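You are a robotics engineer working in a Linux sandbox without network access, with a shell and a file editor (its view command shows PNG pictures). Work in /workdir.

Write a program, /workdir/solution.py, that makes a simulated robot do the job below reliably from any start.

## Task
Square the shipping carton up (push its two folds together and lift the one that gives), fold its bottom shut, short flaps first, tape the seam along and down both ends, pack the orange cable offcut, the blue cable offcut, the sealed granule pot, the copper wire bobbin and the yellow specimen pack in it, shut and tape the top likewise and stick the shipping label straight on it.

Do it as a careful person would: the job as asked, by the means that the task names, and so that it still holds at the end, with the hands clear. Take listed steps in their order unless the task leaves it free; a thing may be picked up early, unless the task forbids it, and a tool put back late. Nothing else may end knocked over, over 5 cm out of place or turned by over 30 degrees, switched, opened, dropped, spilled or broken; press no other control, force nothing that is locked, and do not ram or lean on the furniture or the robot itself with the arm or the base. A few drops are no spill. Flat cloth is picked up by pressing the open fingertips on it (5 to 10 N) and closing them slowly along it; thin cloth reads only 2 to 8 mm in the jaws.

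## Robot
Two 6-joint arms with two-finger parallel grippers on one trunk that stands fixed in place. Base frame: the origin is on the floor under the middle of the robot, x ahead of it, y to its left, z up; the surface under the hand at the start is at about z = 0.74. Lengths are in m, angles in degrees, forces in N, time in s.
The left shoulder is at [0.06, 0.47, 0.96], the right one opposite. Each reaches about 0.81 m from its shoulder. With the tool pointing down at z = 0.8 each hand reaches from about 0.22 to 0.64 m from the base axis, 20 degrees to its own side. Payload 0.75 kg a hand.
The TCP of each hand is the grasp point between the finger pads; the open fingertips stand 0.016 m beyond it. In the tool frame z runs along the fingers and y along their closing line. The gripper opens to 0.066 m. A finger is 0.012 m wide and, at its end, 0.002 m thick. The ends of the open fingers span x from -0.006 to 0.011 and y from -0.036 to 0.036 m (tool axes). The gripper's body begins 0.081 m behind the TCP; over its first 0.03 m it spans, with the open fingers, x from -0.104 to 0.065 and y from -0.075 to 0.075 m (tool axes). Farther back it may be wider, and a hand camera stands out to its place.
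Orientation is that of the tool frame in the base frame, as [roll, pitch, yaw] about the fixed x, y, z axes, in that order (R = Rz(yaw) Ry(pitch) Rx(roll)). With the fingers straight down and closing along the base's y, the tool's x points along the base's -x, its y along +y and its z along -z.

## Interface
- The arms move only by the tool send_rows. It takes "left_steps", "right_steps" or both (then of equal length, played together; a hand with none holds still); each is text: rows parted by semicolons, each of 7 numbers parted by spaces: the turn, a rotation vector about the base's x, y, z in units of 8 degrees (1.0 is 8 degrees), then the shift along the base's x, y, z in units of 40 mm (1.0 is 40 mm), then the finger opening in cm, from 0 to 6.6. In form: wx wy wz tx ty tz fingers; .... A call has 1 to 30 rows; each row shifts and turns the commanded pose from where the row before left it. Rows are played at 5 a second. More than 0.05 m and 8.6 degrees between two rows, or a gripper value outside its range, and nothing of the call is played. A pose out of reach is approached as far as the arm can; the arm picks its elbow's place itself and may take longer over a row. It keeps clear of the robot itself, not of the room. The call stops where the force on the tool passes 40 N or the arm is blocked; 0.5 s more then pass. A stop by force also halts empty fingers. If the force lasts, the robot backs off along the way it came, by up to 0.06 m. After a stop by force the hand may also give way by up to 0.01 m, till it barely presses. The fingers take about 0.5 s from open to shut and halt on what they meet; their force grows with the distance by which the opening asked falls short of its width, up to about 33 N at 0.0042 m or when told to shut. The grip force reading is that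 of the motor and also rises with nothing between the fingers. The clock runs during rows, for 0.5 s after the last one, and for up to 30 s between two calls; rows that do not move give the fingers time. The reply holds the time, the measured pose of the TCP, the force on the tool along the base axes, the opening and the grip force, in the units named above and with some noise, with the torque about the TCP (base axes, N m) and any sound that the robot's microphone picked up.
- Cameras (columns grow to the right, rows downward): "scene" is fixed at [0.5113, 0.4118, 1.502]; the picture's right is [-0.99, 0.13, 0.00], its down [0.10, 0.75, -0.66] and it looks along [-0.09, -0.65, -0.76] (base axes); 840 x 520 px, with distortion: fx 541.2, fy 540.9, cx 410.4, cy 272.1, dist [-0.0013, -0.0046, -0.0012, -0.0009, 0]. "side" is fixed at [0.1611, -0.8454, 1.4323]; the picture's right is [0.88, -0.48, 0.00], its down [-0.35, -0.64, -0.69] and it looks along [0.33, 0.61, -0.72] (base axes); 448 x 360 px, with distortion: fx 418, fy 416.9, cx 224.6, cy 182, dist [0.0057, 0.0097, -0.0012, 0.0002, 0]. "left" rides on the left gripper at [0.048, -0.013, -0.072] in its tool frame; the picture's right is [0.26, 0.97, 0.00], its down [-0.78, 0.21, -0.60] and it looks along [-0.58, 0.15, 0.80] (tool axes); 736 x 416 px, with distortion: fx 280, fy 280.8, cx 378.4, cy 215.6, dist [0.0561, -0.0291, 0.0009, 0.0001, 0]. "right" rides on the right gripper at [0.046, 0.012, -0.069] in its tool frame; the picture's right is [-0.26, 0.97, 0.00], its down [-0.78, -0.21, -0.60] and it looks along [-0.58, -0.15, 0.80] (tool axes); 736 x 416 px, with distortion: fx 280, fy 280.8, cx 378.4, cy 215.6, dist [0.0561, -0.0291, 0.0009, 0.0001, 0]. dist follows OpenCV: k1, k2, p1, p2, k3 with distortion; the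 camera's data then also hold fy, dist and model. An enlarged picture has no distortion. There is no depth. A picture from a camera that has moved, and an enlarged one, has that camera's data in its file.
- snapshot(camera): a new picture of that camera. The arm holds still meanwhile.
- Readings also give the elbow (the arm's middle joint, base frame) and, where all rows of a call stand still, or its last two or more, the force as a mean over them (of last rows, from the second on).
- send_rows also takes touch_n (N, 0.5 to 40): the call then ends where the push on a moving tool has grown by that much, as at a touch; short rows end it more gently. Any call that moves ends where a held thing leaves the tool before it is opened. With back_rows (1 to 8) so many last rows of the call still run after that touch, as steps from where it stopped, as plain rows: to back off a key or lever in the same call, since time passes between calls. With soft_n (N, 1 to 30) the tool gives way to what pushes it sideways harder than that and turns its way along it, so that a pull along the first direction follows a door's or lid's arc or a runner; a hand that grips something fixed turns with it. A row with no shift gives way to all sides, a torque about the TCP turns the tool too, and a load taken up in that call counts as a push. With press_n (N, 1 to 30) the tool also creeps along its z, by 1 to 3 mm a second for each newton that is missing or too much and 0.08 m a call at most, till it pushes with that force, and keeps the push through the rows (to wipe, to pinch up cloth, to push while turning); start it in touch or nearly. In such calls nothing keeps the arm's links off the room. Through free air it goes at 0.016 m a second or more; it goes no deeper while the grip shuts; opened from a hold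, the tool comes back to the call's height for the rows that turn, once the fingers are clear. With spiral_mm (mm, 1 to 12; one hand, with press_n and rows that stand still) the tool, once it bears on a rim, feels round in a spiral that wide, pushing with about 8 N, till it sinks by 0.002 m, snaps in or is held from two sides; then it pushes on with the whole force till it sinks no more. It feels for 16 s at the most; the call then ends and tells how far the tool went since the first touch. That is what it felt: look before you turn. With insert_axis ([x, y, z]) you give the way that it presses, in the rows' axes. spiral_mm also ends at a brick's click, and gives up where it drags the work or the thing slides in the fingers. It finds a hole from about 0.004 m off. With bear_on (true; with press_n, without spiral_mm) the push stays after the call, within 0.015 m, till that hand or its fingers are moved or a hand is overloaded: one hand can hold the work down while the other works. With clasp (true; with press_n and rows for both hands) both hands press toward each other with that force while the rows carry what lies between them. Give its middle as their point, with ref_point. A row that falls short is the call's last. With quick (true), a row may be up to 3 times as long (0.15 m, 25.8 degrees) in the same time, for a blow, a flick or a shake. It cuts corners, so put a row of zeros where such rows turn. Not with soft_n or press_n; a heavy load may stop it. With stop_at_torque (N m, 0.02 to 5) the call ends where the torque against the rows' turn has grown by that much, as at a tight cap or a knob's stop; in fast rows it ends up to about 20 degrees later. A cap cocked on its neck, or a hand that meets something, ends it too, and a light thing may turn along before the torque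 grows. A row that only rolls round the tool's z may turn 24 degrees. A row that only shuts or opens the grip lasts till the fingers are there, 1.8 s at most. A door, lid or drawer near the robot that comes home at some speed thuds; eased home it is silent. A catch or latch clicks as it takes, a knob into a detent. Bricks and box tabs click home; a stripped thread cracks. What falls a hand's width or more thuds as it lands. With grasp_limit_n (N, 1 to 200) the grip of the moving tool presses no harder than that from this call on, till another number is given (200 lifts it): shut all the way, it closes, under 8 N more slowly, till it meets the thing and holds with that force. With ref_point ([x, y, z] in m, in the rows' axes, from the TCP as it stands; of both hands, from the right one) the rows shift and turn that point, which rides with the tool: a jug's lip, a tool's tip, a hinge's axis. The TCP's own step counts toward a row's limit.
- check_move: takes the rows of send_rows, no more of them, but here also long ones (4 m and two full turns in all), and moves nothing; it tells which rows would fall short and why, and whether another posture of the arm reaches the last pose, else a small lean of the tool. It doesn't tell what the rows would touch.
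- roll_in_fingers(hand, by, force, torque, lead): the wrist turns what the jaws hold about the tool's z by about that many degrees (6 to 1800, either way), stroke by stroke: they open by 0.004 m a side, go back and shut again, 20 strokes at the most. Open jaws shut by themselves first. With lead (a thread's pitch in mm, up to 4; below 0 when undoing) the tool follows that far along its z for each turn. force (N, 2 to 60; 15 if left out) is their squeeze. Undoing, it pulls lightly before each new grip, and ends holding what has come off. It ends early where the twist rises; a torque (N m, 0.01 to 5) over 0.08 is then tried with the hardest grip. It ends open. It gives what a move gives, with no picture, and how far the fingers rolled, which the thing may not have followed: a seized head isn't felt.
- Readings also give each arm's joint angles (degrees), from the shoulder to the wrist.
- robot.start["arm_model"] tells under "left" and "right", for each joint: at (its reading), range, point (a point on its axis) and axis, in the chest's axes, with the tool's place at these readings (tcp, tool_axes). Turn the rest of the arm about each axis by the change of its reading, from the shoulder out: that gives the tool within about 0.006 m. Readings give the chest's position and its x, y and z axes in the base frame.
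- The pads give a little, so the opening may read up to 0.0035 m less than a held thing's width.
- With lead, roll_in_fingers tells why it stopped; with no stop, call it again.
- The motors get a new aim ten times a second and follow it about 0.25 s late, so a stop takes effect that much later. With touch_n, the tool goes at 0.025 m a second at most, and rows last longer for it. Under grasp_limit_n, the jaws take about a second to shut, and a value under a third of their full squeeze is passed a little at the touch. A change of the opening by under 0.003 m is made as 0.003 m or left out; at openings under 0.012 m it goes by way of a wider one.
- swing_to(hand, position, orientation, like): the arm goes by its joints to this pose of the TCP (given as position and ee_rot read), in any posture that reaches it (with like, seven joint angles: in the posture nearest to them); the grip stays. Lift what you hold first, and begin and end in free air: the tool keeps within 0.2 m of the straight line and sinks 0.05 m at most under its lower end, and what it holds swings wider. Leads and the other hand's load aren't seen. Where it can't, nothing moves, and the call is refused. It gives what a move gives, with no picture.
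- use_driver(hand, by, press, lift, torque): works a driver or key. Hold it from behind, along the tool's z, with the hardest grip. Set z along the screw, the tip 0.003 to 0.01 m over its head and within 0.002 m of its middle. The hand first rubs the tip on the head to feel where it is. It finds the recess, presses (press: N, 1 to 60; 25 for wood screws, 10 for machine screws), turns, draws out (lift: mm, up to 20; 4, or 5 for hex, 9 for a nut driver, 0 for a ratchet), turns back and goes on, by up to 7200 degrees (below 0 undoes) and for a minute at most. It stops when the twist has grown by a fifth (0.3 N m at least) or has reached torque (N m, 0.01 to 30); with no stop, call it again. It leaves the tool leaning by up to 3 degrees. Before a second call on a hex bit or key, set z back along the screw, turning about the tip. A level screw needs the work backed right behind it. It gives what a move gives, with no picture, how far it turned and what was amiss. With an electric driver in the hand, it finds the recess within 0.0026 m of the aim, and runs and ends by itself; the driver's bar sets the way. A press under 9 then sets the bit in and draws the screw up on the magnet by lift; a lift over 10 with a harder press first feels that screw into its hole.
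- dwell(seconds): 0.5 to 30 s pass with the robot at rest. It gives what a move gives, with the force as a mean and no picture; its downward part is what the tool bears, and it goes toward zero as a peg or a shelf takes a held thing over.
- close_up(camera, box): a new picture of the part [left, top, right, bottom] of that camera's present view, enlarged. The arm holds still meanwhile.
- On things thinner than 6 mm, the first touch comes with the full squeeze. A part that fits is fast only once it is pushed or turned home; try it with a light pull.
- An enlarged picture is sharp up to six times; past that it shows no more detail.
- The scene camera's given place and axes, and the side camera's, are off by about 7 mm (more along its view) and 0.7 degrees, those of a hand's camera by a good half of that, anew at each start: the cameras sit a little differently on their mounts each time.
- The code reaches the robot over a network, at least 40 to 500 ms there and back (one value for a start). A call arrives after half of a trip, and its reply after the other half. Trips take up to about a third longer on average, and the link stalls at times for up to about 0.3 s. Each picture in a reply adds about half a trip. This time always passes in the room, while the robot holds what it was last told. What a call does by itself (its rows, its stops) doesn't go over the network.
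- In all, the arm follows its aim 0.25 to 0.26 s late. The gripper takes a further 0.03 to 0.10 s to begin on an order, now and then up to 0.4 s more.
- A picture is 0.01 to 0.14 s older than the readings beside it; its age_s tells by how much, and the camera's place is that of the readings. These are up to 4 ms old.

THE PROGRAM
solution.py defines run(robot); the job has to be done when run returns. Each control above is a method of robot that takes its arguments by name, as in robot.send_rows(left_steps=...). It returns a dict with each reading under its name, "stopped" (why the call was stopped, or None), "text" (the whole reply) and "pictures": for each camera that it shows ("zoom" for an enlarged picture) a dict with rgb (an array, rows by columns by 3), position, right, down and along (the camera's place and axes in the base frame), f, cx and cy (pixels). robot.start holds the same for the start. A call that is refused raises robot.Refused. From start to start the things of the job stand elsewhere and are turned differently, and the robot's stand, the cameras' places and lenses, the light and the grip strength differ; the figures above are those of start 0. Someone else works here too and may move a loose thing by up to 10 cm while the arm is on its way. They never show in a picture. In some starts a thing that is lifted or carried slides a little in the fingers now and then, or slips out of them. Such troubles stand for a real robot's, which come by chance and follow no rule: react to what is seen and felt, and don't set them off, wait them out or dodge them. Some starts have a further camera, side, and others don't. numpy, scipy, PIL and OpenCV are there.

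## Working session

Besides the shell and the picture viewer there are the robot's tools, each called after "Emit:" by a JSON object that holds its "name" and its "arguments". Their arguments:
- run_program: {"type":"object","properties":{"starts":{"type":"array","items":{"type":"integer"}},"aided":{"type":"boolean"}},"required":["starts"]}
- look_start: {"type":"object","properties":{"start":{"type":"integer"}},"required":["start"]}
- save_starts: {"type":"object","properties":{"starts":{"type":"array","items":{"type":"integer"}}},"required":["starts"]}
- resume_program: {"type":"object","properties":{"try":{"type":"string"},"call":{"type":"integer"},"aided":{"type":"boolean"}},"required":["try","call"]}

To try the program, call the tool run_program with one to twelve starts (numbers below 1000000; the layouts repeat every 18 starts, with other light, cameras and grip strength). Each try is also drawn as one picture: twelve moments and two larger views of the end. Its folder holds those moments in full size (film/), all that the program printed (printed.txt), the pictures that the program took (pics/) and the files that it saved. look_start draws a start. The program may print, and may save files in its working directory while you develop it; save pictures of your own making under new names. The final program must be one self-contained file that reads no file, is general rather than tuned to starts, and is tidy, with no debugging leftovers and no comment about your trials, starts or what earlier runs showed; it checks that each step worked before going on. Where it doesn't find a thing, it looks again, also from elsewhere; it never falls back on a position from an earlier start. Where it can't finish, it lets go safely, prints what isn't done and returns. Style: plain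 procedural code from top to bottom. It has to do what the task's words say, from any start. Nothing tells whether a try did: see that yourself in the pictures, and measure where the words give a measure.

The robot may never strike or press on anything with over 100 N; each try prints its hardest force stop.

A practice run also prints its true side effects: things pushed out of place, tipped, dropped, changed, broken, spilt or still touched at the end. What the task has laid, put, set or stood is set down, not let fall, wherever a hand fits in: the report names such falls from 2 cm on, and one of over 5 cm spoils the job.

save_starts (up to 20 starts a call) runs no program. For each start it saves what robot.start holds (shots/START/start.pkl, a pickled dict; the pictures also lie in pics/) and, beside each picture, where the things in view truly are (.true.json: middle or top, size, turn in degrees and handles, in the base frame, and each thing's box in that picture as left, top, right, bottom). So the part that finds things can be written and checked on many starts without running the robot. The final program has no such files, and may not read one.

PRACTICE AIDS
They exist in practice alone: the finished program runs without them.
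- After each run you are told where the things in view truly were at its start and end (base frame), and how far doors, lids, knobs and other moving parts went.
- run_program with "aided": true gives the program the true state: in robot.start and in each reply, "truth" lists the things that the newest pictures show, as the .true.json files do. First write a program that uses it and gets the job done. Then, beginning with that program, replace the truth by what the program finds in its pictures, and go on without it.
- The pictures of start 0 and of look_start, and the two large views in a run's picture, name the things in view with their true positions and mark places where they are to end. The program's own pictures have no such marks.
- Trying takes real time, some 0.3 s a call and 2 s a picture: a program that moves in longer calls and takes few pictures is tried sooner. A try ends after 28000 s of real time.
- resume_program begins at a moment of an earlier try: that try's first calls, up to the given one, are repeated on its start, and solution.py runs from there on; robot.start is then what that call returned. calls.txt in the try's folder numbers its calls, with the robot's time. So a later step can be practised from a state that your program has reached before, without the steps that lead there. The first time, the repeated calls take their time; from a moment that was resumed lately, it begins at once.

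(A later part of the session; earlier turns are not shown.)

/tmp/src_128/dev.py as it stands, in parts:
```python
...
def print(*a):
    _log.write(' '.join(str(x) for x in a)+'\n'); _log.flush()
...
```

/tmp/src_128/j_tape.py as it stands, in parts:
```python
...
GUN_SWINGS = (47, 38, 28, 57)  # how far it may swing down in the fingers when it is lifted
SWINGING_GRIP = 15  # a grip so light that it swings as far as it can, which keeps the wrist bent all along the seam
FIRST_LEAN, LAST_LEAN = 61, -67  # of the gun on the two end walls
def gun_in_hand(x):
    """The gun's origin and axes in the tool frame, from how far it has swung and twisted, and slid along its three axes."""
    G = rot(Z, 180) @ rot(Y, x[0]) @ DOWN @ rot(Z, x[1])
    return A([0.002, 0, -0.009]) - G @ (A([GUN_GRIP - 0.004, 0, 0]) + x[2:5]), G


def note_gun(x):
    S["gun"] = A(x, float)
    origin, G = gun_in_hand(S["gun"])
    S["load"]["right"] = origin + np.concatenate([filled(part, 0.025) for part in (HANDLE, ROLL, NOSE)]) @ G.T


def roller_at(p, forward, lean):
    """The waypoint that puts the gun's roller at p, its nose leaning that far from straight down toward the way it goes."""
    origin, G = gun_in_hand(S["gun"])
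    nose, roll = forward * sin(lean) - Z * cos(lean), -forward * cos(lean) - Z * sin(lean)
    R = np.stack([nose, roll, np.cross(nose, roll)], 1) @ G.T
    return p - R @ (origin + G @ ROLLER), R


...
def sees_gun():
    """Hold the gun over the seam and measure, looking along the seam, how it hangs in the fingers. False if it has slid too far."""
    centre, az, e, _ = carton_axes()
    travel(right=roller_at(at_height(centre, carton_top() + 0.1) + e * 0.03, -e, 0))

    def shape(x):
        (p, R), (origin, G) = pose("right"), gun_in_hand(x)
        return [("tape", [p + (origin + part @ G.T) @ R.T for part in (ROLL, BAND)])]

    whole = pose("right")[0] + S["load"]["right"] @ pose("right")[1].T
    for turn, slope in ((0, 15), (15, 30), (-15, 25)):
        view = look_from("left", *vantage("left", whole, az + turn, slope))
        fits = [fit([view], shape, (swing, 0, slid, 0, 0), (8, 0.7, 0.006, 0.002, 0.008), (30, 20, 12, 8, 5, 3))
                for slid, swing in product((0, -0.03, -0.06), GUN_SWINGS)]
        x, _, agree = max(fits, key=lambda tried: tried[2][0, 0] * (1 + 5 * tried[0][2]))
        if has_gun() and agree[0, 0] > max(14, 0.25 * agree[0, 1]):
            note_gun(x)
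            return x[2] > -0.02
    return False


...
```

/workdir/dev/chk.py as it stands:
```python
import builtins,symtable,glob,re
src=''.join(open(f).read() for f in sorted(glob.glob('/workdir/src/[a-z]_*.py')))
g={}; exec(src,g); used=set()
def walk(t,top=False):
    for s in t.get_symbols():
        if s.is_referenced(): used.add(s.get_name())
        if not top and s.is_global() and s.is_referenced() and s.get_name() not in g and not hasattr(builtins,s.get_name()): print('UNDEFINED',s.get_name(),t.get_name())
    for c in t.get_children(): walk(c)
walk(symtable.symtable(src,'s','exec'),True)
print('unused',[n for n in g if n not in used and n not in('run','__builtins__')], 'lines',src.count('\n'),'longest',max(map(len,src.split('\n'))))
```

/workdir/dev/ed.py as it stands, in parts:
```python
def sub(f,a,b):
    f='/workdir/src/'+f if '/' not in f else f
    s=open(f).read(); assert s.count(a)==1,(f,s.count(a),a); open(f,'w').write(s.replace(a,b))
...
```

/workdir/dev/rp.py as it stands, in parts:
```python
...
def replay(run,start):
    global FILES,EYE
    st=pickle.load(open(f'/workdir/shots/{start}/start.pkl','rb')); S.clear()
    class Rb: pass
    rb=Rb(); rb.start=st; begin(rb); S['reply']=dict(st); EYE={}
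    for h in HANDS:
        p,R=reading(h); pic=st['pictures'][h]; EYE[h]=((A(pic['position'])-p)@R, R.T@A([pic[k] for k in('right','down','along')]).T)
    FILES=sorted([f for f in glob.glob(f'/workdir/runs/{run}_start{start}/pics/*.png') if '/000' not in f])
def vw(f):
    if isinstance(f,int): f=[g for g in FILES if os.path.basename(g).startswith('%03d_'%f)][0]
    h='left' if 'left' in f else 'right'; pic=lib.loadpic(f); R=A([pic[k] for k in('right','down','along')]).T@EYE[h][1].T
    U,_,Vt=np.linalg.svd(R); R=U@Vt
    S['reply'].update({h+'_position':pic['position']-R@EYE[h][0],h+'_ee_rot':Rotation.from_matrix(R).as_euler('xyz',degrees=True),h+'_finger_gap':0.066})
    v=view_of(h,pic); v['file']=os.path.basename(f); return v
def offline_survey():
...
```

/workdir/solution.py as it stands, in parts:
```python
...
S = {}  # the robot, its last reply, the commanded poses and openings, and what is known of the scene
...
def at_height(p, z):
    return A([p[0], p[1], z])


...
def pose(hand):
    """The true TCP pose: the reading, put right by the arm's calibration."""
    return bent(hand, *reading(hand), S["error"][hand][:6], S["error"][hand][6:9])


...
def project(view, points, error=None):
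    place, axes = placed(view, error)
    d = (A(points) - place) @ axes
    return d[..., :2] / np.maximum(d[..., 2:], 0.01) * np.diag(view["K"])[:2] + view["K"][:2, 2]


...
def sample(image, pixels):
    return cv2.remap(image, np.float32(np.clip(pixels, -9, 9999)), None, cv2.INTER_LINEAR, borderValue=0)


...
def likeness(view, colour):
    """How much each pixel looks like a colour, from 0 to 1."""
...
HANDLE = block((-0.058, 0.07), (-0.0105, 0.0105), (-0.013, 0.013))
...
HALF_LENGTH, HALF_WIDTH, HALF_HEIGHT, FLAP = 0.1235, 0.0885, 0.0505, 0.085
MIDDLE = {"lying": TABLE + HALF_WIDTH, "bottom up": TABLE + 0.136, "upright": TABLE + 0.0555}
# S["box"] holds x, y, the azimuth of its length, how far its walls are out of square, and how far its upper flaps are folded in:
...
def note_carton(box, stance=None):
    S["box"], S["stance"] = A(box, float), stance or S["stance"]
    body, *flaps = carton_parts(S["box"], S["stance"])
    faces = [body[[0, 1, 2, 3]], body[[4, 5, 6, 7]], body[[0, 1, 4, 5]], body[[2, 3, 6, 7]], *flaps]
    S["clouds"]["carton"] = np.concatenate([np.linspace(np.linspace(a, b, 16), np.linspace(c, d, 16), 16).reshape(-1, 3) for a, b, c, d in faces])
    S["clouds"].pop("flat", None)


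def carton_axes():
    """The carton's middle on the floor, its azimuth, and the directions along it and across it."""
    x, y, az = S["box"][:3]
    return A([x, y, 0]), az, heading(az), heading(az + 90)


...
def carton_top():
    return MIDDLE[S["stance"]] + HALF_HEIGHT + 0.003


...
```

View /tmp/h.png

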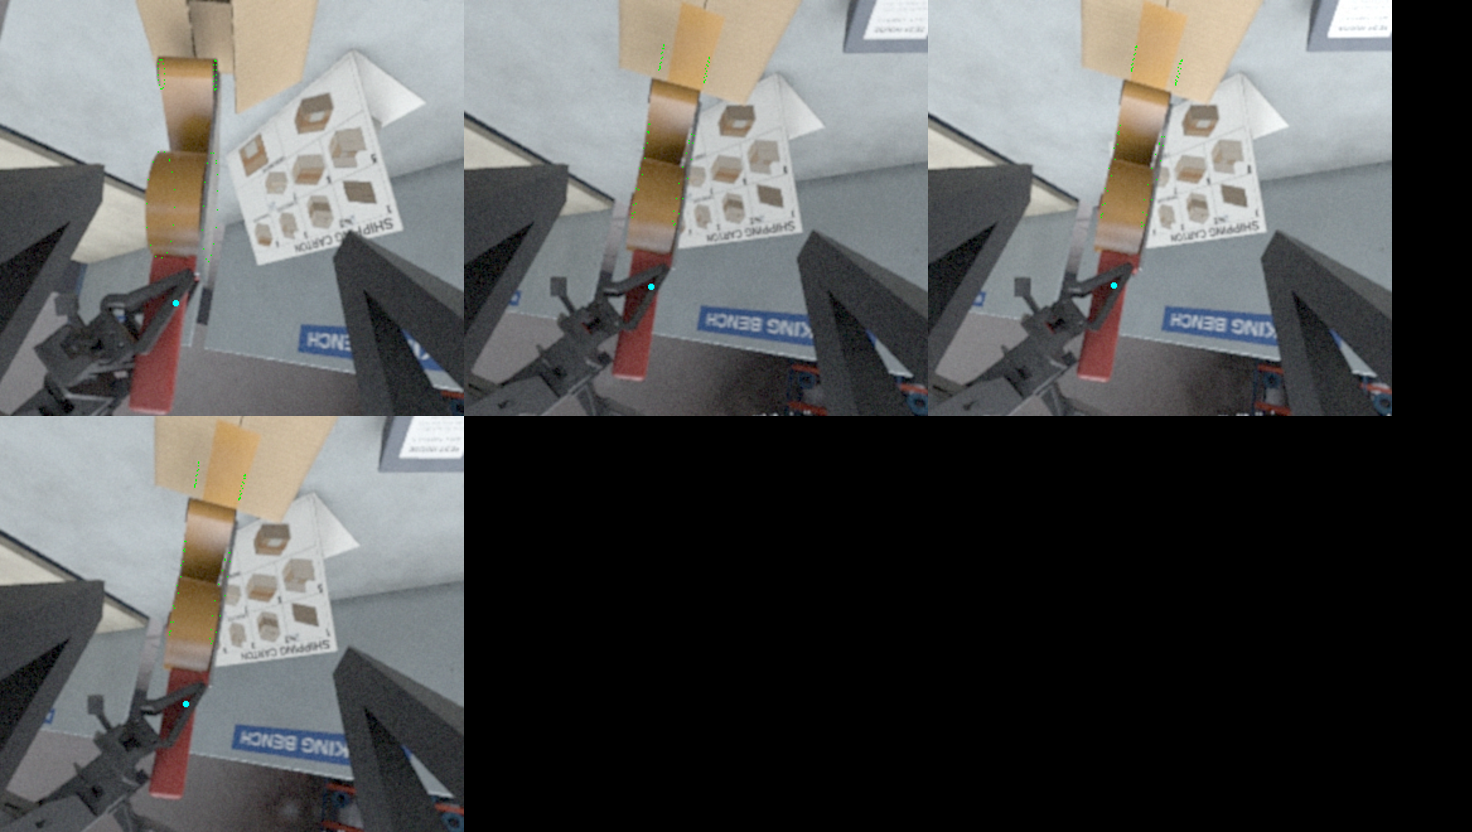

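```bash
cd /workdir; grep -n "^def view_of" -A32 solution.py; grep -n "^def match" -A14 solution.py; grep -n "^def sample" -A6 solution.py; grep -n "HANDLE" solution.py | cut -c1-190; grep -n "^def colour\|^COLOURS\|^HUES" -A14 solution.py | head -50
```

```text
307:def view_of(camera, picture):
308-    """A picture without its distortion, with the camera's data and, for a hand's camera, that hand's reading."""
309-    K = A([[picture["f"], 0, picture["cx"]], [0, picture.get("fy", picture["f"]), picture["cy"]], [0, 0, 1]])
310-    size = picture["rgb"].shape[1::-1]
311-    maps = cv2.initUndistortRectifyMap(K, A(picture.get("dist", np.zeros(5)), float), None, K, size, cv2.CV_32FC1)
312-    rgb = cv2.remap(np.ascontiguousarray(picture["rgb"], np.float32), *maps, cv2.INTER_LINEAR, borderMode=cv2.BORDER_REPLICATE)
313-    view = dict(camera=camera, K=K, size=A(size), given=(A(picture["position"]), A([picture[k] for k in ("right", "down", "along")]).T),
314-                read=reading(camera) if camera in HANDS else None)
315-    rgb = cv2.GaussianBlur(rgb, (0, 0), 0.7)
316-    if camera not in S["grey"]:
317-        S["grey"][camera] = table_grey(view, rgb)
318-    view["rgb"] = rgb / S["grey"][camera]
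319-    red, green, blue = np.log(view["rgb"] + 0.04).transpose(2, 0, 1)
320-    burnt = (rgb[..., :2].min(2) > 246) & (green > blue)  # where red and green are overexposed, only a trace of a warm colour is left
321-    red, blue = np.where(burnt, (green + 0.03, blue - np.clip(0.3 - green + blue, 0, 1.2 * (green - blue))), (red, blue))
322-    view.update(hue=np.degrees(np.arctan2(green - blue, red - green)), strength=np.hypot(red - green, green - blue),
323-                bright=view["rgb"].max(2), white=np.minimum(green, blue) / 0.3, dull=-np.minimum(green, blue) / 0.3)
324-    view["open"] = camera in HANDS and opening(camera) > OPEN - 0.004
325-    return view
326-
327-
328-def table_grey(view, rgb):
329-    spots = np.mgrid[0.25:0.62:0.004, -0.7:0.3:0.004, TABLE:TABLE + 1].reshape(3, -1).T
330-    colours = sample(rgb, project(view, spots)[None])[0]
331-    steps = np.abs(np.diff(np.log(colours + 5), axis=1))
332-    return np.median(colours[(steps.max(1) < 0.17) & (colours[:, 1] > 65)], 0).astype(np.float32)
333-
334-
335-def look(camera):
336-    return view_of(camera, S["robot"].snapshot(camera=camera)["pictures"][camera])
337-
338-
339-def placed(view, error=None):
412:def match(view, corners, sizes, colour, width):
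413-    """Seek the edge of a colour across the outline, up to width pixels off. Dark pixels may be fingers and tell nothing."""
414-    i, j, t, points, normals = outline(view, corners, sizes, max(2.5, width / 2))
415-    steps = np.arange(-width - 2, width + 2.01, 0.5)
416-    pixels = points[:, None] + normals[:, None] * steps[:, None]
417-    if not len(i):
418-        return i, j, t, points, normals, 0
419-    like, lit = sample(likeness(view, colour), pixels), in_sight(view, pixels)
420-    if colour in COLOURS:
421-        lit &= (sample(view["bright"], pixels) > DARK) | (like > 0.5)
422-    drop = (like[:, :-8] - like[:, 8:]) * lit[:, 8:] * lit[:, :-8]
423-    offsets = steps[4:-4]
424-    best = np.argmax(np.minimum(drop, 1 + drop / 10) * (1 - 0.35 * (offsets / width) ** 2), 1)
425-    peak = drop[np.arange(len(i)), best]
426-    weights = np.maximum(drop - 0.4 * peak[:, None], 0) * (np.abs(np.arange(len(offsets)) - best[:, None]) <= 6)
365:def sample(image, pixels):
366-    return cv2.remap(image, np.float32(np.clip(pixels, -9, 9999)), None, cv2.INTER_LINEAR, borderValue=0)
367-
368-
369-def in_frame(view, pixels):
370-    return ((pixels > MARGIN) & (pixels < view["size"] - MARGIN)).all(-1)
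371-
541:HANDLE = block((-0.058, 0.07), (-0.0105, 0.0105), (-0.013, 0.013))
665:    return [("red", [place(HANDLE)]), ("red", [place(HUB)])]
845:        parts = [part + Z * (GUN_HEIGHT - TABLE) for part in (HANDLE, ROLL, NOSE)]
1587:    S["load"]["right"] = origin + np.concatenate([filled(part, 0.025) for part in (HANDLE, ROLL, NOSE)]) @ G.T
299:COLOURS = {"card": (42, 95, 0.14, 0.55, 0.25), "yellow": (76, 100, 0.42, 9, 0.2), "tape": (48, 75, 0.5, 9, 0.2),
300-           "orange": (20, 48, 0.36, 9, 0.3), "copper": (25, 55, 0.4, 9, 0.1), "red": (-12, 17, 0.25, 9, 0.2),
301-           "blue": (200, 260, 0.25, 9, 0.15)}
302-DARK = 0.36
303-MARGIN = 8
304-PLATFORM_FRONT, PLATFORM_TOP = 0.17, 0.833
305-
306-
307-def view_of(camera, picture):
308-    """A picture without its distortion, with the camera's data and, for a hand's camera, that hand's reading."""
309-    K = A([[picture["f"], 0, picture["cx"]], [0, picture.get("fy", picture["f"]), picture["cy"]], [0, 0, 1]])
310-    size = picture["rgb"].shape[1::-1]
311-    maps = cv2.initUndistortRectifyMap(K, A(picture.get("dist", np.zeros(5)), float), None, K, size, cv2.CV_32FC1)
312-    rgb = cv2.remap(np.ascontiguousarray(picture["rgb"], np.float32), *maps, cv2.INTER_LINEAR, borderMode=cv2.BORDER_REPLICATE)
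313-    view = dict(camera=camera, K=K, size=A(size), given=(A(picture["position"]), A([picture[k] for k in ("right", "down", "along")]).T),
```

```bash
cd /workdir; python - <<'E'
exec(open('dev/ed.py').read())
sub('j_tape.py','''    whole = pose("right")[0] + S["load"]["right"] @ pose("right")[1].T
''','''    def misled(x):
        """Tape on the carton can pass for the nose of a gun that has slid; its red handle then shows beyond where it would end."""
        (p, R), (origin, G) = pose("right"), gun_in_hand(x)
        beyond = origin + np.outer(HANDLE[:, 0].min() - np.linspace(0.01, 0.022, 4), G[:, 0])
        return x[2] < -GUN_SLIDE and sample(likeness(view, "red"), project(view, p + beyond @ R.T)[None]).mean() > 0.5

    whole = pose("right")[0] + S["load"]["right"] @ pose("right")[1].T
''')
sub('j_tape.py','''key=lambda tried: tried[2][0, 0] * (1 + 5 * tried[0][2]))''','''key=lambda tried: (not misled(tried[0]), tried[2][0, 0] * (1 + 5 * tried[0][2])))''')
sub('j_tape.py','return x[2] > -0.02','return x[2] > -GUN_SLIDE')
sub('j_tape.py','SWINGING_GRIP = 15 ','GUN_SLIDE = 0.02  # how far it may slide along its handle and still be used\nSWINGING_GRIP = 15 ')
E
cat src/[a-z]_*.py > solution.py; python dev/chk.py
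cat > /tmp/t9.py <<'E'
exec(open('/workdir/dev/rp.py').read())
replay('131',279); offline_survey()
note_carton([0.351,-0.162,-47,0,90,90,90,90],'bottom up')
centre, az, e, _ = carton_axes()
travel=lambda **k:None; has_gun=lambda:True; vantage=lambda *a:()
for dz in (0,-0.007,-0.013):
  out=[]
  for k in (229,296,325,354,383,412,442,470):
    note_gun([47,0,0,0,0]); p,R=roller_at(at_height(centre, carton_top() + 0.1) + e * 0.03, -e, 0)
    V=vw(k); look_from=lambda *a:V; keep=pose; pose=lambda h:(p+Z*dz,R) if h=='right' else keep(h)
    ok=sees_gun(); pose=keep; out.append((k,bool(ok),np.round(S['gun'][[0,2]]*[1,1000]).tolist()))
  print(dz,out,flush=True)
E
timeout 60 python /tmp/t9.py; sed -n '/^def sees_gun/,/^def tape_seam/p' solution.py
```

```text
unused [] lines 2034 longest 168
0 [(229, False, [42.0, -24.0]), (296, True, [47.0, 0.0]), (325, True, [48.0, 0.0]), (354, False, [44.0, -30.0]), (383, False, [44.0, -30.0]), (412, False, [48.0, -30.0]), (442, True, [46.0, -0.0]), (470, False, [44.0, -30.0])]
-0.007 [(229, False, [47.0, 0.0]), (296, True, [45.0, 0.0]), (325, True, [46.0, 0.0]), (354, True, [44.0, 0.0]), (383, True, [44.0, 0.0]), (412, False, [48.0, -30.0]), (442, True, [43.0, -0.0]), (470, True, [46.0, 0.0])]
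-0.013 [(229, True, [42.0, -4.0]), (296, True, [44.0, -1.0]), (325, True, [46.0, 0.0]), (354, True, [44.0, 1.0]), (383, True, [44.0, -0.0]), (412, True, [48.0, 0.0]), (442, True, [45.0, 0.0]), (470, True, [44.0, 0.0])]
def sees_gun():
    """Hold the gun over the seam and measure, looking along the seam, how it hangs in the fingers. False if it has slid too far."""
    centre, az, e, _ = carton_axes()
    travel(right=roller_at(at_height(centre, carton_top() + 0.1) + e * 0.03, -e, 0))

    def shape(x):
        (p, R), (origin, G) = pose("right"), gun_in_hand(x)
        return [("tape", [p + (origin + part @ G.T) @ R.T for part in (ROLL, BAND)])]

    def misled(x):
        """Tape on the carton can pass for the nose of a gun that has slid; its red handle then shows beyond where it would end."""
        (p, R), (origin, G) = pose("right"), gun_in_hand(x)
        beyond = origin + np.outer(HANDLE[:, 0].min() - np.linspace(0.01, 0.022, 4), G[:, 0])
        return x[2] < -GUN_SLIDE and sample(likeness(view, "red"), project(view, p + beyond @ R.T)[None]).mean() > 0.5

    whole = pose("right")[0] + S["load"]["right"] @ pose("right")[1].T
    for turn, slope in ((0, 15), (15, 30), (-15, 25)):
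        view = look_from("left", *vantage("left", whole, az + turn, slope))
        fits = [fit([view], shape, (swing, 0, slid, 0, 0), (8, 0.7, 0.006, 0.002, 0.008), (30, 20, 12, 8, 5, 3))
                for slid, swing in product((0, -0.03, -0.06), GUN_SWINGS)]
        x, _, agree = max(fits, key=lambda tried: (not misled(tried[0]), tried[2][0, 0] * (1 + 5 * tried[0][2])))
        if has_gun() and agree[0, 0] > max(14, 0.25 * agree[0, 1]):
            note_gun(x)
            return x[2] > -GUN_SLIDE
    return False


def tape_seam():
```

Emit:
{"name": "run_program", "arguments": {"starts": [279,288,289,290,291,292,293,294], "aided": false}}

```text
start 279: the program ran to its end; ended at 1657 s after 686 calls; force stops 0; side effects: none; picture: runs/133_start279/film.png
truly, at the start (base frame, m): shipping carton middle [0.42, -0.266, 0.742], turned -82.0 degrees; orange cable offcut middle [0.316, -0.094, 0.754], turned 11.0 degrees; shipping carton inside top [0.376, -0.272, 0.828], turned -82.0 degrees; blue cable offcut middle [0.381, 0.009, 0.752], turned -168.0 degrees; sealed granule pot middle [0.254, 0.07, 0.76], turned 144.0 degrees; copper wire bobbin middle [0.339, 0.16, 0.758], turned -112.0 degrees; yellow specimen pack middle [0.46, 0.145, 0.754], turned -30.0 degrees; shipping label middle [0.531, -0.001, 0.815], turned -116.0 degrees; shipping carton front bottom flap middle [0.327, -0.279, 0.742], turned to 0.0 degrees (shut 90.0, open 0.0); shipping carton left bottom flap middle [0.326, -0.243, 0.749], turned to 0.0 degrees (shut 90.0, open 0.0); shipping carton back bottom flap middle [0.35, -0.447, 0.752], turned to 0.0 degrees (shut 90.0, open 0.0); shipping carton left wall middle [0.416, -0.231, 0.749], turned to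 2.0 degrees (shut 90.0, open 0.0); shipping carton back wall middle [0.443, -0.435, 0.752], turned to 178.0 degrees (shut 90.0, open 0.0); shipping carton right bottom flap middle [0.358, -0.481, 0.745], turned to -0.0 degrees (shut 90.0, open 0.0); shipping carton right wall middle [0.447, -0.47, 0.745], turned to 2.0 degrees (shut 90.0, open 0.0); shipping carton left top flap middle [0.505, -0.219, 0.749], turned to 0.0 degrees (shut 90.0, open 0.0)
truly, at the end (base frame, m): shipping carton middle [0.406, -0.096, 0.792], turned -49.0 degrees; orange cable offcut middle [0.363, -0.101, 0.761], turned -46.0 degrees; shipping carton inside top [0.341, -0.153, 0.748], turned -49.0 degrees; blue cable offcut middle [0.286, -0.171, 0.759], turned 133.0 degrees; sealed granule pot middle [0.343, -0.155, 0.763], turned 27.0 degrees; copper wire bobbin middle [0.338, -0.155, 0.801], turned 164.0 degrees; yellow specimen pack middle [0.288, -0.101, 0.761], turned -140.0 degrees; shipping label middle [0.353, -0.105, 0.845], turned -141.0 degrees; red tape gun middle [0.439, -0.668, 0.769], turned -13.0 degrees; shipping carton right top flap middle [0.393, -0.214, 0.838], turned to 91.3 degrees (shut 90.0, open 0.0); shipping carton back top flap middle [0.31, -0.185, 0.843], turned to 90.0 degrees (shut 90.0, open 0.0); shipping carton back wall middle [0.278, -0.213, 0.792], turned to 91.1 degrees (shut 90.0, open 0.0); shipping carton right wall middle [0.422, -0.246, 0.792], turned to 88.9 degrees (shut 90.0, open 0.0)
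truly, parts that move: shipping carton front bottom flap turns from 90 (shut) to 0 (open) degrees: 0 at the start, 0 to 90.3 on the way, 90 at the end; shipping carton left bottom flap turns from 90 (shut) to 0 (open) degrees: 0 at the start, -28.7 to 144.4 on the way, 89.7 at the end; shipping carton back bottom flap turns from 90 (shut) to 0 (open) degrees: 0 at the start, 0 to 90.3 on the way, 90 at the end; shipping carton left wall turns from 90 (shut) to 0 (open) degrees: 2 at the start, 2 to 135 on the way, 88.9 at the end; shipping carton back wall turns from 90 (shut) to 0 (open) degrees: 178 at the start, 45 to 178 on the way, 91.1 at the end; shipping carton right bottom flap turns from 90 (shut) to 0 (open) degrees: -0 at the start, -32.2 to 146.8 on the way, 89.7 at the end; shipping carton right wall turns from 90 (shut) to 0 (open) degrees: 2 at the start, 2 to 135 on the way, 88.9 at the end; shipping carton left top flap turns from 90 (shut) to 0 (open) degrees: 0 at the start, -29.5 to 137 on the way, 91 at the end
The carton is packed, taped and labelled.

start 288: the program ran to its end; ended at 1460 s after 600 calls; force stops 0; side effects: none; picture: runs/133_start288/film.png
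truly, at the start (base frame, m): shipping carton middle [0.481, -0.288, 0.742], turned -113.0 degrees; orange cable offcut middle [0.377, -0.091, 0.754], turned 2.0 degrees; shipping carton inside top [0.44, -0.271, 0.828], turned -113.0 degrees; blue cable offcut middle [0.392, -0.041, 0.752], turned 3.0 degrees; sealed granule pot middle [0.384, 0.129, 0.76], turned 117.0 degrees; copper wire bobbin middle [0.349, 0.033, 0.758], turned -153.0 degrees; yellow specimen pack middle [0.56, 0.094, 0.754], turned -129.0 degrees; shipping label middle [0.56, -0.05, 0.815], turned -90.0 degrees; spindle tube middle [0.5, 0.7, 0.788], turned -90.0 degrees; drum stave middle [0.461, 0.783, 0.792], turned 180.0 degrees; drum stave middle [0.503, 0.783, 0.792], turned 180.0 degrees; drum stave middle [0.545, 0.783, 0.792], turned 180.0 degrees; drum stave middle [0.461, 0.845, 0.792], turned 180.0 degrees; shipping carton left bottom flap middle [0.412, -0.221, 0.749], turned to 0.0 degrees (shut 90.0, open 0.0); shipping carton front bottom flap middle [0.395, -0.252, 0.742], turned to 0.0 degrees (shut 90.0, open 0.0); drum stave middle [0.503, 0.845, 0.792], turned 180.0 degrees
truly, at the end (base frame, m): shipping carton middle [0.429, -0.106, 0.792], turned -49.0 degrees; orange cable offcut middle [0.382, -0.114, 0.761], turned 131.0 degrees; shipping carton inside top [0.364, -0.163, 0.748], turned -49.0 degrees; blue cable offcut middle [0.308, -0.18, 0.759], turned -50.0 degrees; sealed granule pot middle [0.362, -0.169, 0.763], turned 6.0 degrees; copper wire bobbin middle [0.363, -0.172, 0.801], turned 94.0 degrees; yellow specimen pack middle [0.314, -0.115, 0.761], turned -139.0 degrees; shipping label middle [0.38, -0.123, 0.845], turned -139.0 degrees; red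 tape gun middle [0.455, -0.729, 0.769], turned 16.0 degrees; shipping carton right top flap middle [0.416, -0.225, 0.839], turned to 90.8 degrees (shut 90.0, open 0.0); shipping carton back top flap middle [0.333, -0.195, 0.843], turned to 89.9 degrees (shut 90.0, open 0.0); shipping carton back wall middle [0.301, -0.223, 0.792], turned to 91.3 degrees (shut 90.0, open 0.0)
truly, parts that move: shipping carton left bottom flap turns from 90 (shut) to 0 (open) degrees: 0 at the start, -28.2 to 143.8 on the way, 89.7 at the end; shipping carton front bottom flap turns from 90 (shut) to 0 (open) degrees: 0 at the start, 0 to 90.3 on the way, 90 at the end; shipping carton back bottom flap turns from 90 (shut) to 0 (open) degrees: 0 at the start, 0 to 90.3 on the way, 90 at the end; shipping carton back wall turns from 90 (shut) to 0 (open) degrees: 178 at the start, 45 to 178 on the way, 91.3 at the end; shipping carton back top flap turns from 90 (shut) to 0 (open) degrees: 0 at the start, -0.9 to 90.3 on the way, 89.9 at the end; shipping carton left wall turns from 90 (shut) to 0 (open) degrees: 2 at the start, 2 to 135 on the way, 88.7 at the end; shipping carton left top flap turns from 90 (shut) to 0 (open) degrees: 0 at the start, -29.3 to 137 on the way, 90.1 at the end; shipping carton front top flap turns from 90 (shut) to 0 (open) degrees: 0 at the start, -1.1 to 90.3 on the way, 90.3 at the end
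The carton is packed, taped and labelled.

start 289: the program ran to its end; ended at 257 s after 144 calls; force stops 0; side effects: none; picture: runs/133_start289/film.png
truly, at the start (base frame, m): shipping carton middle [0.389, -0.181, 0.742], turned -105.0 degrees; orange cable offcut middle [0.298, 0.011, 0.754], turned 7.0 degrees; shipping carton inside top [0.346, -0.169, 0.828], turned -105.0 degrees; blue cable offcut middle [0.325, 0.07, 0.752], turned 0.0 degrees; sealed granule pot middle [0.375, 0.131, 0.76], turned -124.0 degrees; copper wire bobbin middle [0.285, 0.27, 0.758], turned 134.0 degrees; yellow specimen pack middle [0.433, 0.266, 0.754], turned -154.0 degrees; shipping label middle [0.55, 0.076, 0.815], turned -113.0 degrees; shipping carton left bottom flap middle [0.312, -0.123, 0.749], turned to 0.0 degrees (shut 90.0, open 0.0); label feeder middle [0.574, 0.066, 0.777], turned -113.0 degrees; shipping carton front bottom flap middle [0.298, -0.156, 0.742], turned to 0.0 degrees (shut 90.0, open 0.0); shipping carton left wall middle [0.398, -0.147, 0.749], turned to 2.0 degrees (shut 90.0, open 0.0); shipping carton back bottom flap middle [0.253, -0.32, 0.752], turned to 0.0 degrees (shut 90.0, open 0.0); shipping carton left top flap middle [0.485, -0.171, 0.749], turned to 0.0 degrees (shut 90.0, open 0.0); shipping carton back wall middle [0.344, -0.345, 0.752], turned to 178.0 degrees (shut 90.0, open 0.0); shipping carton right bottom flap middle [0.247, -0.355, 0.745], turned to -0.0 degrees (shut 90.0, open 0.0)
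truly, at the end (base frame, m): shipping carton middle [0.343, -0.126, 0.742], turned -102.0 degrees; orange cable offcut middle [0.317, 0.196, 0.754], turned 7.0 degrees; shipping carton inside top [0.3, -0.117, 0.828], turned -102.0 degrees; blue cable offcut middle [0.42, 0.374, 0.752], turned -30.0 degrees; sealed granule pot middle [0.34, 0.332, 0.76], turned -124.0 degrees; copper wire bobbin middle [0.285, 0.27, 0.758], turned 134.0 degrees; yellow specimen pack middle [0.433, 0.266, 0.754], turned -154.0 degrees; shipping label middle [0.55, 0.076, 0.815], turned -113.0 degrees; red tape gun middle [0.453, -0.601, 0.769], turned 28.0 degrees; shipping carton right wall middle [0.299, -0.327, 0.745], turned to 2.0 degrees (shut 90.0, open 0.0); shipping carton right top flap middle [0.387, -0.346, 0.745], turned to -0.0 degrees (shut 90.0, open 0.0); shipping carton right bottom flap middle [0.212, -0.307, 0.745], turned to -0.0 degrees (shut 90.0, open 0.0); shipping carton back wall middle [0.307, -0.292, 0.752], turned to 178.0 degrees (shut 90.0, open 0.0); shipping carton back top flap middle [0.399, -0.312, 0.752], turned to 0.0 degrees (shut 90.0, open 0.0); shipping carton back bottom flap middle [0.215, -0.272, 0.752], turned to 0.0 degrees (shut 90.0, open 0.0)
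truly, parts that move: shipping carton left bottom flap turns from 90 (shut) to 0 (open) degrees: 0 at the start, 0 to 0 on the way, 0 at the end; shipping carton front bottom flap turns from 90 (shut) to 0 (open) degrees: 0 at the start, 0 to 0.1 on the way, 0.1 at the end; shipping carton left wall turns from 90 (shut) to 0 (open) degrees: 2 at the start, 2 to 2 on the way, 2 at the end; shipping carton back bottom flap turns from 90 (shut) to 0 (open) degrees: 0 at the start, 0 to 0 on the way, 0 at the end; shipping carton left top flap turns from 90 (shut) to 0 (open) degrees: 0 at the start, 0 to 0 on the way, 0 at the end; shipping carton back wall turns from 90 (shut) to 0 (open) degrees: 178 at the start, 178 to 178 on the way, 178 at the end; shipping carton right bottom flap turns from 90 (shut) to 0 (open) degrees: -0 at the start, -0 to -0 on the way, -0 at the end; shipping carton right wall turns from 90 (shut) to 0 (open) degrees: 2 at the start, 2 to 2 on the way, 2 at the end
Stopped, since the flat carton could not be drawn to where both hands reach it. Not done: square the carton up, turn it bottom up, fold its bottom shut, tape its bottom, stand it upright, pack the five things, fold its top shut, tape its top, label it.

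start 290: the program ran to its end; ended at 1416 s after 581 calls; force stops 0; side effects: none; picture: runs/133_start290/film.png
truly, at the start (base frame, m): shipping carton middle [0.476, -0.221, 0.742], turned -99.0 degrees; orange cable offcut middle [0.349, -0.041, 0.754], turned 7.0 degrees; shipping carton inside top [0.432, -0.214, 0.828], turned -99.0 degrees; blue cable offcut middle [0.353, 0.02, 0.752], turned 5.0 degrees; sealed granule pot middle [0.468, 0.098, 0.76], turned 3.0 degrees; copper wire bobbin middle [0.467, 0.171, 0.758], turned 147.0 degrees; yellow specimen pack middle [0.343, 0.176, 0.754], turned 54.0 degrees; shipping label middle [0.567, 0.013, 0.815], turned -97.0 degrees; shipping carton left bottom flap middle [0.392, -0.172, 0.749], turned to 0.0 degrees (shut 90.0, open 0.0); shipping carton front bottom flap middle [0.383, -0.206, 0.742], turned to 0.0 degrees (shut 90.0, open 0.0); shipping carton left wall middle [0.481, -0.186, 0.749], turned to 2.0 degrees (shut 90.0, open 0.0); shipping carton back bottom flap middle [0.357, -0.374, 0.752], turned to 0.0 degrees (shut 90.0, open 0.0); shipping carton back wall middle [0.449, -0.389, 0.752], turned to 178.0 degrees (shut 90.0, open 0.0); shipping carton right bottom flap middle [0.355, -0.409, 0.745], turned to -0.0 degrees (shut 90.0, open 0.0); label feeder middle [0.592, 0.01, 0.777], turned -97.0 degrees; shipping carton left top flap middle [0.57, -0.2, 0.749], turned to 0.0 degrees (shut 90.0, open 0.0)
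truly, at the end (base frame, m): shipping carton middle [0.429, -0.097, 0.792], turned -47.0 degrees; orange cable offcut middle [0.381, -0.103, 0.761], turned -47.0 degrees; shipping carton inside top [0.365, -0.156, 0.748], turned -47.0 degrees; blue cable offcut middle [0.304, -0.176, 0.759], turned -51.0 degrees; sealed granule pot middle [0.36, -0.165, 0.763], turned -105.0 degrees; copper wire bobbin middle [0.359, -0.166, 0.801], turned 36.0 degrees; yellow specimen pack middle [0.31, -0.11, 0.761], turned 44.0 degrees; shipping label middle [0.378, -0.111, 0.845], turned -140.0 degrees; red tape gun middle [0.536, -0.59, 0.769], turned 4.0 degrees; shipping carton back top flap middle [0.334, -0.187, 0.843], turned to 89.9 degrees (shut 90.0, open 0.0); shipping carton right top flap middle [0.418, -0.215, 0.839], turned to 90.6 degrees (shut 90.0, open 0.0); shipping carton back wall middle [0.302, -0.216, 0.792], turned to 90.6 degrees (shut 90.0, open 0.0)
truly, parts that move: shipping carton left bottom flap turns from 90 (shut) to 0 (open) degrees: 0 at the start, -28.3 to 143.8 on the way, 89.7 at the end; shipping carton front bottom flap turns from 90 (shut) to 0 (open) degrees: 0 at the start, 0 to 90.3 on the way, 90 at the end; shipping carton left wall turns from 90 (shut) to 0 (open) degrees: 2 at the start, 2 to 135 on the way, 89.4 at the end; shipping carton back bottom flap turns from 90 (shut) to 0 (open) degrees: 0 at the start, 0 to 90.3 on the way, 90 at the end; shipping carton back wall turns from 90 (shut) to 0 (open) degrees: 178 at the start, 45 to 178 on the way, 90.6 at the end; shipping carton right bottom flap turns from 90 (shut) to 0 (open) degrees: -0 at the start, -33.8 to 147.7 on the way, 89.7 at the end; shipping carton left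 top flap turns from 90 (shut) to 0 (open) degrees: 0 at the start, -27.8 to 137 on the way, 90.1 at the end; shipping carton right wall turns from 90 (shut) to 0 (open) degrees: 2 at the start, 2 to 135 on the way, 89.4 at the end
The carton is packed, taped and labelled.

start 291: the program ran to its end; ended at 1350 s after 587 calls; force stops 0; side effects: none; picture: runs/133_start291/film.png
truly, at the start (base frame, m): shipping carton middle [0.362, -0.08, 0.742], turned -89.0 degrees; orange cable offcut middle [0.452, 0.087, 0.754], turned 176.0 degrees; shipping carton inside top [0.317, -0.08, 0.828], turned -89.0 degrees; blue cable offcut middle [0.359, 0.176, 0.752], turned 23.0 degrees; sealed granule pot middle [0.311, 0.283, 0.76], turned 16.0 degrees; copper wire bobbin middle [0.636, 0.252, 0.758], turned 179.0 degrees; yellow specimen pack middle [0.434, 0.341, 0.754], turned 131.0 degrees; shipping label middle [0.594, 0.145, 0.815], turned -104.0 degrees; shipping carton left wall middle [0.362, -0.045, 0.749], turned to 2.0 degrees (shut 90.0, open 0.0); shipping carton left bottom flap middle [0.272, -0.046, 0.749], turned to 0.0 degrees (shut 90.0, open 0.0); shipping carton front bottom flap middle [0.268, -0.081, 0.742], turned to 0.0 degrees (shut 90.0, open 0.0); shipping carton back wall middle [0.364, -0.25, 0.752], turned to 178.0 degrees (shut 90.0, open 0.0); shipping carton left top flap middle [0.452, -0.044, 0.749], turned to 0.0 degrees (shut 90.0, open 0.0); shipping carton front top flap middle [0.456, -0.079, 0.742], turned to 0.0 degrees (shut 90.0, open 0.0); shipping carton back bottom flap middle [0.27, -0.251, 0.752], turned to 0.0 degrees (shut 90.0, open 0.0); shipping carton back top flap middle [0.457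, -0.249, 0.752], turned to 0.0 degrees (shut 90.0, open 0.0)
truly, at the end (base frame, m): shipping carton middle [0.438, -0.095, 0.792], turned -49.0 degrees; orange cable offcut middle [0.393, -0.101, 0.761], turned 132.0 degrees; shipping carton inside top [0.372, -0.152, 0.748], turned -49.0 degrees; blue cable offcut middle [0.317, -0.172, 0.759], turned -49.0 degrees; sealed granule pot middle [0.372, -0.158, 0.763], turned -28.0 degrees; copper wire bobbin middle [0.37, -0.164, 0.801], turned 79.0 degrees; yellow specimen pack middle [0.318, -0.097, 0.761], turned -138.0 degrees; shipping label middle [0.387, -0.103, 0.845], turned -140.0 degrees; shipping carton right top flap middle [0.424, -0.212, 0.839], turned to 90.6 degrees (shut 90.0, open 0.0); shipping carton back top flap middle [0.34, -0.182, 0.843], turned to 89.9 degrees (shut 90.0, open 0.0); shipping carton back wall middle [0.308, -0.21, 0.792], turned to 90.5 degrees (shut 90.0, open 0.0)
truly, parts that move: shipping carton left wall turns from 90 (shut) to 0 (open) degrees: 2 at the start, 2 to 135 on the way, 89.5 at the end; shipping carton left bottom flap turns from 90 (shut) to 0 (open) degrees: 0 at the start, -27.1 to 144.5 on the way, 89.7 at the end; shipping carton front bottom flap turns from 90 (shut) to 0 (open) degrees: 0 at the start, 0 to 90.3 on the way, 90 at the end; shipping carton back wall turns from 90 (shut) to 0 (open) degrees: 178 at the start, 45 to 178 on the way, 90.5 at the end; shipping carton left top flap turns from 90 (shut) to 0 (open) degrees: 0 at the start, -27.1 to 137 on the way, 90.1 at the end; shipping carton front top flap turns from 90 (shut) to 0 (open) degrees: 0 at the start, -1.9 to 90.3 on the way, 90.3 at the end; shipping carton back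 bottom flap turns from 90 (shut) to 0 (open) degrees: 0 at the start, 0 to 90.3 on the way, 90 at the end; shipping carton back top flap turns from 90 (shut) to 0 (open) degrees: 0 at the start, -1.5 to 90.3 on the way, 89.9 at the end
The carton is packed, taped and labelled.

start 292: the program ran to its end; ended at 1554 s after 661 calls; force stops 0; side effects: none; picture: runs/133_start292/film.png
truly, at the start (base frame, m): shipping carton middle [0.389, -0.189, 0.742], turned -69.0 degrees; orange cable offcut middle [0.416, 0.021, 0.754], turned 178.0 degrees; shipping carton inside top [0.347, -0.205, 0.828], turned -69.0 degrees; blue cable offcut middle [0.347, 0.099, 0.752], turned -3.0 degrees; sealed granule pot middle [0.447, 0.284, 0.76], turned -5.0 degrees; copper wire bobbin middle [0.384, 0.203, 0.758], turned -173.0 degrees; yellow specimen pack middle [0.263, 0.245, 0.754], turned 167.0 degrees; shipping label middle [0.552, 0.039, 0.815], turned -86.0 degrees; shipping carton left bottom flap middle [0.292, -0.188, 0.749], turned to 0.0 degrees (shut 90.0, open 0.0); shipping carton left wall middle [0.376, -0.156, 0.749], turned to 2.0 degrees (shut 90.0, open 0.0); shipping carton front bottom flap middle [0.301, -0.223, 0.742], turned to 0.0 degrees (shut 90.0, open 0.0); label feeder middle [0.578, 0.041, 0.777], turned -86.0 degrees; shipping carton left top flap middle [0.46, -0.124, 0.749], turned to 0.0 degrees (shut 90.0, open 0.0); shipping carton front top flap middle [0.477, -0.155, 0.742], turned to 0.0 degrees (shut 90.0, open 0.0); shipping carton back bottom flap middle [0.362, -0.381, 0.752], turned to 0.0 degrees (shut 90.0, open 0.0); shipping carton back wall middle [0.45, -0.347, 0.752], turned to 178.0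 degrees (shut 90.0, open 0.0)
truly, at the end (base frame, m): shipping carton middle [0.412, -0.101, 0.792], turned -48.0 degrees; orange cable offcut middle [0.371, -0.11, 0.761], turned -48.0 degrees; shipping carton inside top [0.347, -0.159, 0.748], turned -48.0 degrees; blue cable offcut middle [0.294, -0.178, 0.759], turned -49.0 degrees; sealed granule pot middle [0.349, -0.171, 0.763], turned -117.0 degrees; copper wire bobbin middle [0.347, -0.167, 0.801], turned 75.0 degrees; shipping label middle [0.36, -0.112, 0.845], turned -140.0 degrees; red tape gun middle [0.498, -0.584, 0.769], turned -6.0 degrees; shipping carton right top flap middle [0.4, -0.219, 0.839], turned to 90.6 degrees (shut 90.0, open 0.0); shipping carton back top flap middle [0.316, -0.189, 0.843], turned to 89.9 degrees (shut 90.0, open 0.0); shipping carton back wall middle [0.283, -0.218, 0.792], turned to 90.6 degrees (shut 90.0, open 0.0); shipping carton right wall middle [0.429, -0.251, 0.792], turned to 89.4 degrees (shut 90.0, open 0.0)
truly, parts that move: shipping carton left bottom flap turns from 90 (shut) to 0 (open) degrees: 0 at the start, -26.9 to 144.7 on the way, 89.7 at the end; shipping carton left wall turns from 90 (shut) to 0 (open) degrees: 2 at the start, 2 to 135 on the way, 89.4 at the end; shipping carton front bottom flap turns from 90 (shut) to 0 (open) degrees: 0 at the start, 0 to 90.3 on the way, 90 at the end; shipping carton left top flap turns from 90 (shut) to 0 (open) degrees: 0 at the start, -27 to 137.1 on the way, 90.1 at the end; shipping carton front top flap turns from 90 (shut) to 0 (open) degrees: 0 at the start, -1.5 to 90.3 on the way, 90.3 at the end; shipping carton back bottom flap turns from 90 (shut) to 0 (open) degrees: 0 at the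 start, 0 to 90.3 on the way, 90 at the end; shipping carton back wall turns from 90 (shut) to 0 (open) degrees: 178 at the start, 45 to 178 on the way, 90.6 at the end; shipping carton back top flap turns from 90 (shut) to 0 (open) degrees: 0 at the start, -5.3 to 90.3 on the way, 89.9 at the end
The carton is packed, taped and labelled.

start 293: the program ran to its end; ended at 1450 s after 639 calls; force stops 0; side effects: none; picture: runs/133_start293/film.png
truly, at the start (base frame, m): shipping carton middle [0.432, -0.089, 0.742], turned -94.0 degrees; orange cable offcut middle [0.364, 0.096, 0.754], turned -3.0 degrees; shipping carton inside top [0.388, -0.086, 0.828], turned -94.0 degrees; blue cable offcut middle [0.255, 0.135, 0.752], turned -87.0 degrees; sealed granule pot middle [0.334, 0.379, 0.76], turned -25.0 degrees; copper wire bobbin middle [0.379, 0.257, 0.758], turned -136.0 degrees; yellow specimen pack middle [0.446, 0.182, 0.754], turned 84.0 degrees; shipping label middle [0.559, 0.157, 0.815], turned -98.0 degrees; shipping carton left bottom flap middle [0.345, -0.048, 0.749], turned to 0.0 degrees (shut 90.0, open 0.0); shipping carton front bottom flap middle [0.339, -0.082, 0.742], turned to 0.0 degrees (shut 90.0, open 0.0); label feeder middle [0.585, 0.154, 0.777], turned -98.0 degrees; shipping carton back bottom flap middle [0.326, -0.252, 0.752], turned to 0.0 degrees (shut 90.0, open 0.0); shipping carton left wall middle [0.435, -0.054, 0.749], turned to 2.0 degrees (shut 90.0, open 0.0); shipping carton right bottom flap middle [0.327, -0.287, 0.745], turned to -0.0 degrees (shut 90.0, open 0.0); shipping carton back wall middle [0.42, -0.259, 0.752], turned to 178.0 degrees (shut 90.0, open 0.0); shipping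 carton right wall middle [0.417, -0.294, 0.745], turned to 2.0 degrees (shut 90.0, open 0.0)
truly, at the end (base frame, m): shipping carton middle [0.416, -0.092, 0.792], turned -49.0 degrees; orange cable offcut middle [0.367, -0.105, 0.761], turned -47.0 degrees; shipping carton inside top [0.351, -0.149, 0.748], turned -49.0 degrees; blue cable offcut middle [0.294, -0.167, 0.759], turned 130.0 degrees; sealed granule pot middle [0.348, -0.156, 0.763], turned -140.0 degrees; copper wire bobbin middle [0.351, -0.155, 0.801], turned -159.0 degrees; yellow specimen pack middle [0.293, -0.099, 0.761], turned 42.0 degrees; shipping label middle [0.365, -0.102, 0.845], turned -139.0 degrees; red tape gun middle [0.506, -0.479, 0.769], turned 7.0 degrees; shipping carton right top flap middle [0.403, -0.21, 0.839], turned to 90.5 degrees (shut 90.0, open 0.0); shipping carton back top flap middle [0.319, -0.18, 0.843], turned to 89.9 degrees (shut 90.0, open 0.0)
truly, parts that move: shipping carton left bottom flap turns from 90 (shut) to 0 (open) degrees: 0 at the start, -26.5 to 143.1 on the way, 89.7 at the end; shipping carton front bottom flap turns from 90 (shut) to 0 (open) degrees: 0 at the start, 0 to 90.3 on the way, 90 at the end; shipping carton back bottom flap turns from 90 (shut) to 0 (open) degrees: 0 at the start, 0 to 90.3 on the way, 90 at the end; shipping carton left wall turns from 90 (shut) to 0 (open) degrees: 2 at the start, 2 to 135 on the way, 89.2 at the end; shipping carton right bottom flap turns from 90 (shut) to 0 (open) degrees: -0 at the start, -31 to 147.2 on the way, 89.7 at the end; shipping carton back wall turns from 90 (shut) to 0 (open) degrees: 178 at the start, 45 to 178 on the way, 90.8 at the end; shipping carton right wall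 turns from 90 (shut) to 0 (open) degrees: 2 at the start, 2 to 135 on the way, 89.2 at the end; shipping carton back top flap turns from 90 (shut) to 0 (open) degrees: 0 at the start, -7 to 90.3 on the way, 89.9 at the end
The carton is packed, taped and labelled.

start 294: the program ran to its end; ended at 1360 s after 588 calls; force stops 0; side effects: none; picture: runs/133_start294/film.png
truly, at the start (base frame, m): shipping carton middle [0.44, -0.115, 0.742], turned -90.0 degrees; orange cable offcut middle [0.373, 0.044, 0.754], turned 6.0 degrees; shipping carton inside top [0.395, -0.115, 0.828], turned -90.0 degrees; blue cable offcut middle [0.484, 0.292, 0.752], turned 167.0 degrees; sealed granule pot middle [0.31, 0.147, 0.76], turned -115.0 degrees; copper wire bobbin middle [0.416, 0.216, 0.758], turned 125.0 degrees; yellow specimen pack middle [0.455, 0.121, 0.754], turned -104.0 degrees; shipping label middle [0.56, 0.1, 0.815], turned -90.0 degrees; shipping carton left bottom flap middle [0.35, -0.08, 0.749], turned to 0.0 degrees (shut 90.0, open 0.0); shipping carton front bottom flap middle [0.346, -0.115, 0.742], turned to 0.0 degrees (shut 90.0, open 0.0); shipping carton left wall middle [0.44, -0.08, 0.749], turned to 2.0 degrees (shut 90.0, open 0.0); shipping carton back bottom flap middle [0.346, -0.285, 0.752], turned to 0.0 degrees (shut 90.0, open 0.0); shipping carton left top flap middle [0.53, -0.08, 0.749], turned to 0.0 degrees (shut 90.0, open 0.0); shipping carton back wall middle [0.44, -0.285, 0.752], turned to 178.0 degrees (shut 90.0, open 0.0); shipping carton front top flap middle [0.534, -0.115, 0.742], turned to 0.0 degrees (shut 90.0, open 0.0); shipping carton right bottom flap middle [0.35, -0.32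, 0.745], turned to -0.0 degrees (shut 90.0, open 0.0)
truly, at the end (base frame, m): shipping carton middle [0.432, -0.1, 0.792], turned -48.0 degrees; orange cable offcut middle [0.388, -0.112, 0.761], turned 134.0 degrees; shipping carton inside top [0.368, -0.158, 0.748], turned -48.0 degrees; blue cable offcut middle [0.315, -0.178, 0.759], turned -51.0 degrees; sealed granule pot middle [0.369, -0.169, 0.763], turned 136.0 degrees; copper wire bobbin middle [0.369, -0.166, 0.801], turned 16.0 degrees; yellow specimen pack middle [0.318, -0.106, 0.761], turned 44.0 degrees; shipping label middle [0.384, -0.112, 0.845], turned -138.0 degrees; red tape gun middle [0.47, -0.532, 0.769], turned 12.0 degrees; shipping carton back top flap middle [0.337, -0.19, 0.843], turned to 89.9 degrees (shut 90.0, open 0.0); shipping carton right top flap middle [0.421, -0.218, 0.838], turned to 91.3 degrees (shut 90.0, open 0.0); shipping carton back wall middle [0.305, -0.219, 0.792], turned to 90.9 degrees (shut 90.0, open 0.0)
truly, parts that move: shipping carton left bottom flap turns from 90 (shut) to 0 (open) degrees: 0 at the start, -27.2 to 144.8 on the way, 89.7 at the end; shipping carton front bottom flap turns from 90 (shut) to 0 (open) degrees: 0 at the start, 0 to 90.3 on the way, 90 at the end; shipping carton left wall turns from 90 (shut) to 0 (open) degrees: 2 at the start, 2 to 135 on the way, 89.1 at the end; shipping carton back bottom flap turns from 90 (shut) to 0 (open) degrees: 0 at the start, 0 to 90.3 on the way, 90 at the end; shipping carton left top flap turns from 90 (shut) to 0 (open) degrees: 0 at the start, -26.2 to 137 on the way, 90.4 at the end; shipping carton back wall turns from 90 (shut) to 0 (open) degrees: 178 at the start, 45 to 178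 on the way, 90.9 at the end; shipping carton front top flap turns from 90 (shut) to 0 (open) degrees: 0 at the start, -3.2 to 90.4 on the way, 90.3 at the end; shipping carton right bottom flap turns from 90 (shut) to 0 (open) degrees: -0 at the start, -33.1 to 146.1 on the way, 89.7 at the end
The carton is packed, taped and labelled.
```

```bash
cd /workdir; cmp solution.py runs/133_start294/solution.py && echo same; timeout 20 python - <<'E'
import glob
from PIL import Image, ImageDraw
W,H=460,260
im=Image.new('RGB',(4*W,5*H)); P=[]
for s in (279,288,290,291,292,293,294):
    P+=sorted(f for f in glob.glob(f'runs/133_start{s}/pics/*.png') if '/000' not in f)[-3:-1]
P+=sorted(f for f in glob.glob('runs/133_start289/pics/*.png') if '/000' not in f)[-6:]
for i,f in enumerate(P):
    t=Image.open(f).convert('RGB').resize((W,H)); ImageDraw.Draw(t).text((4,4),f[14:17]+' '+f.split('/')[-1],fill=(255,0,0))
    im.paste(t,(i%4*W,i//4*H))
im.save('/tmp/g.png')
E
```

```text
same
```

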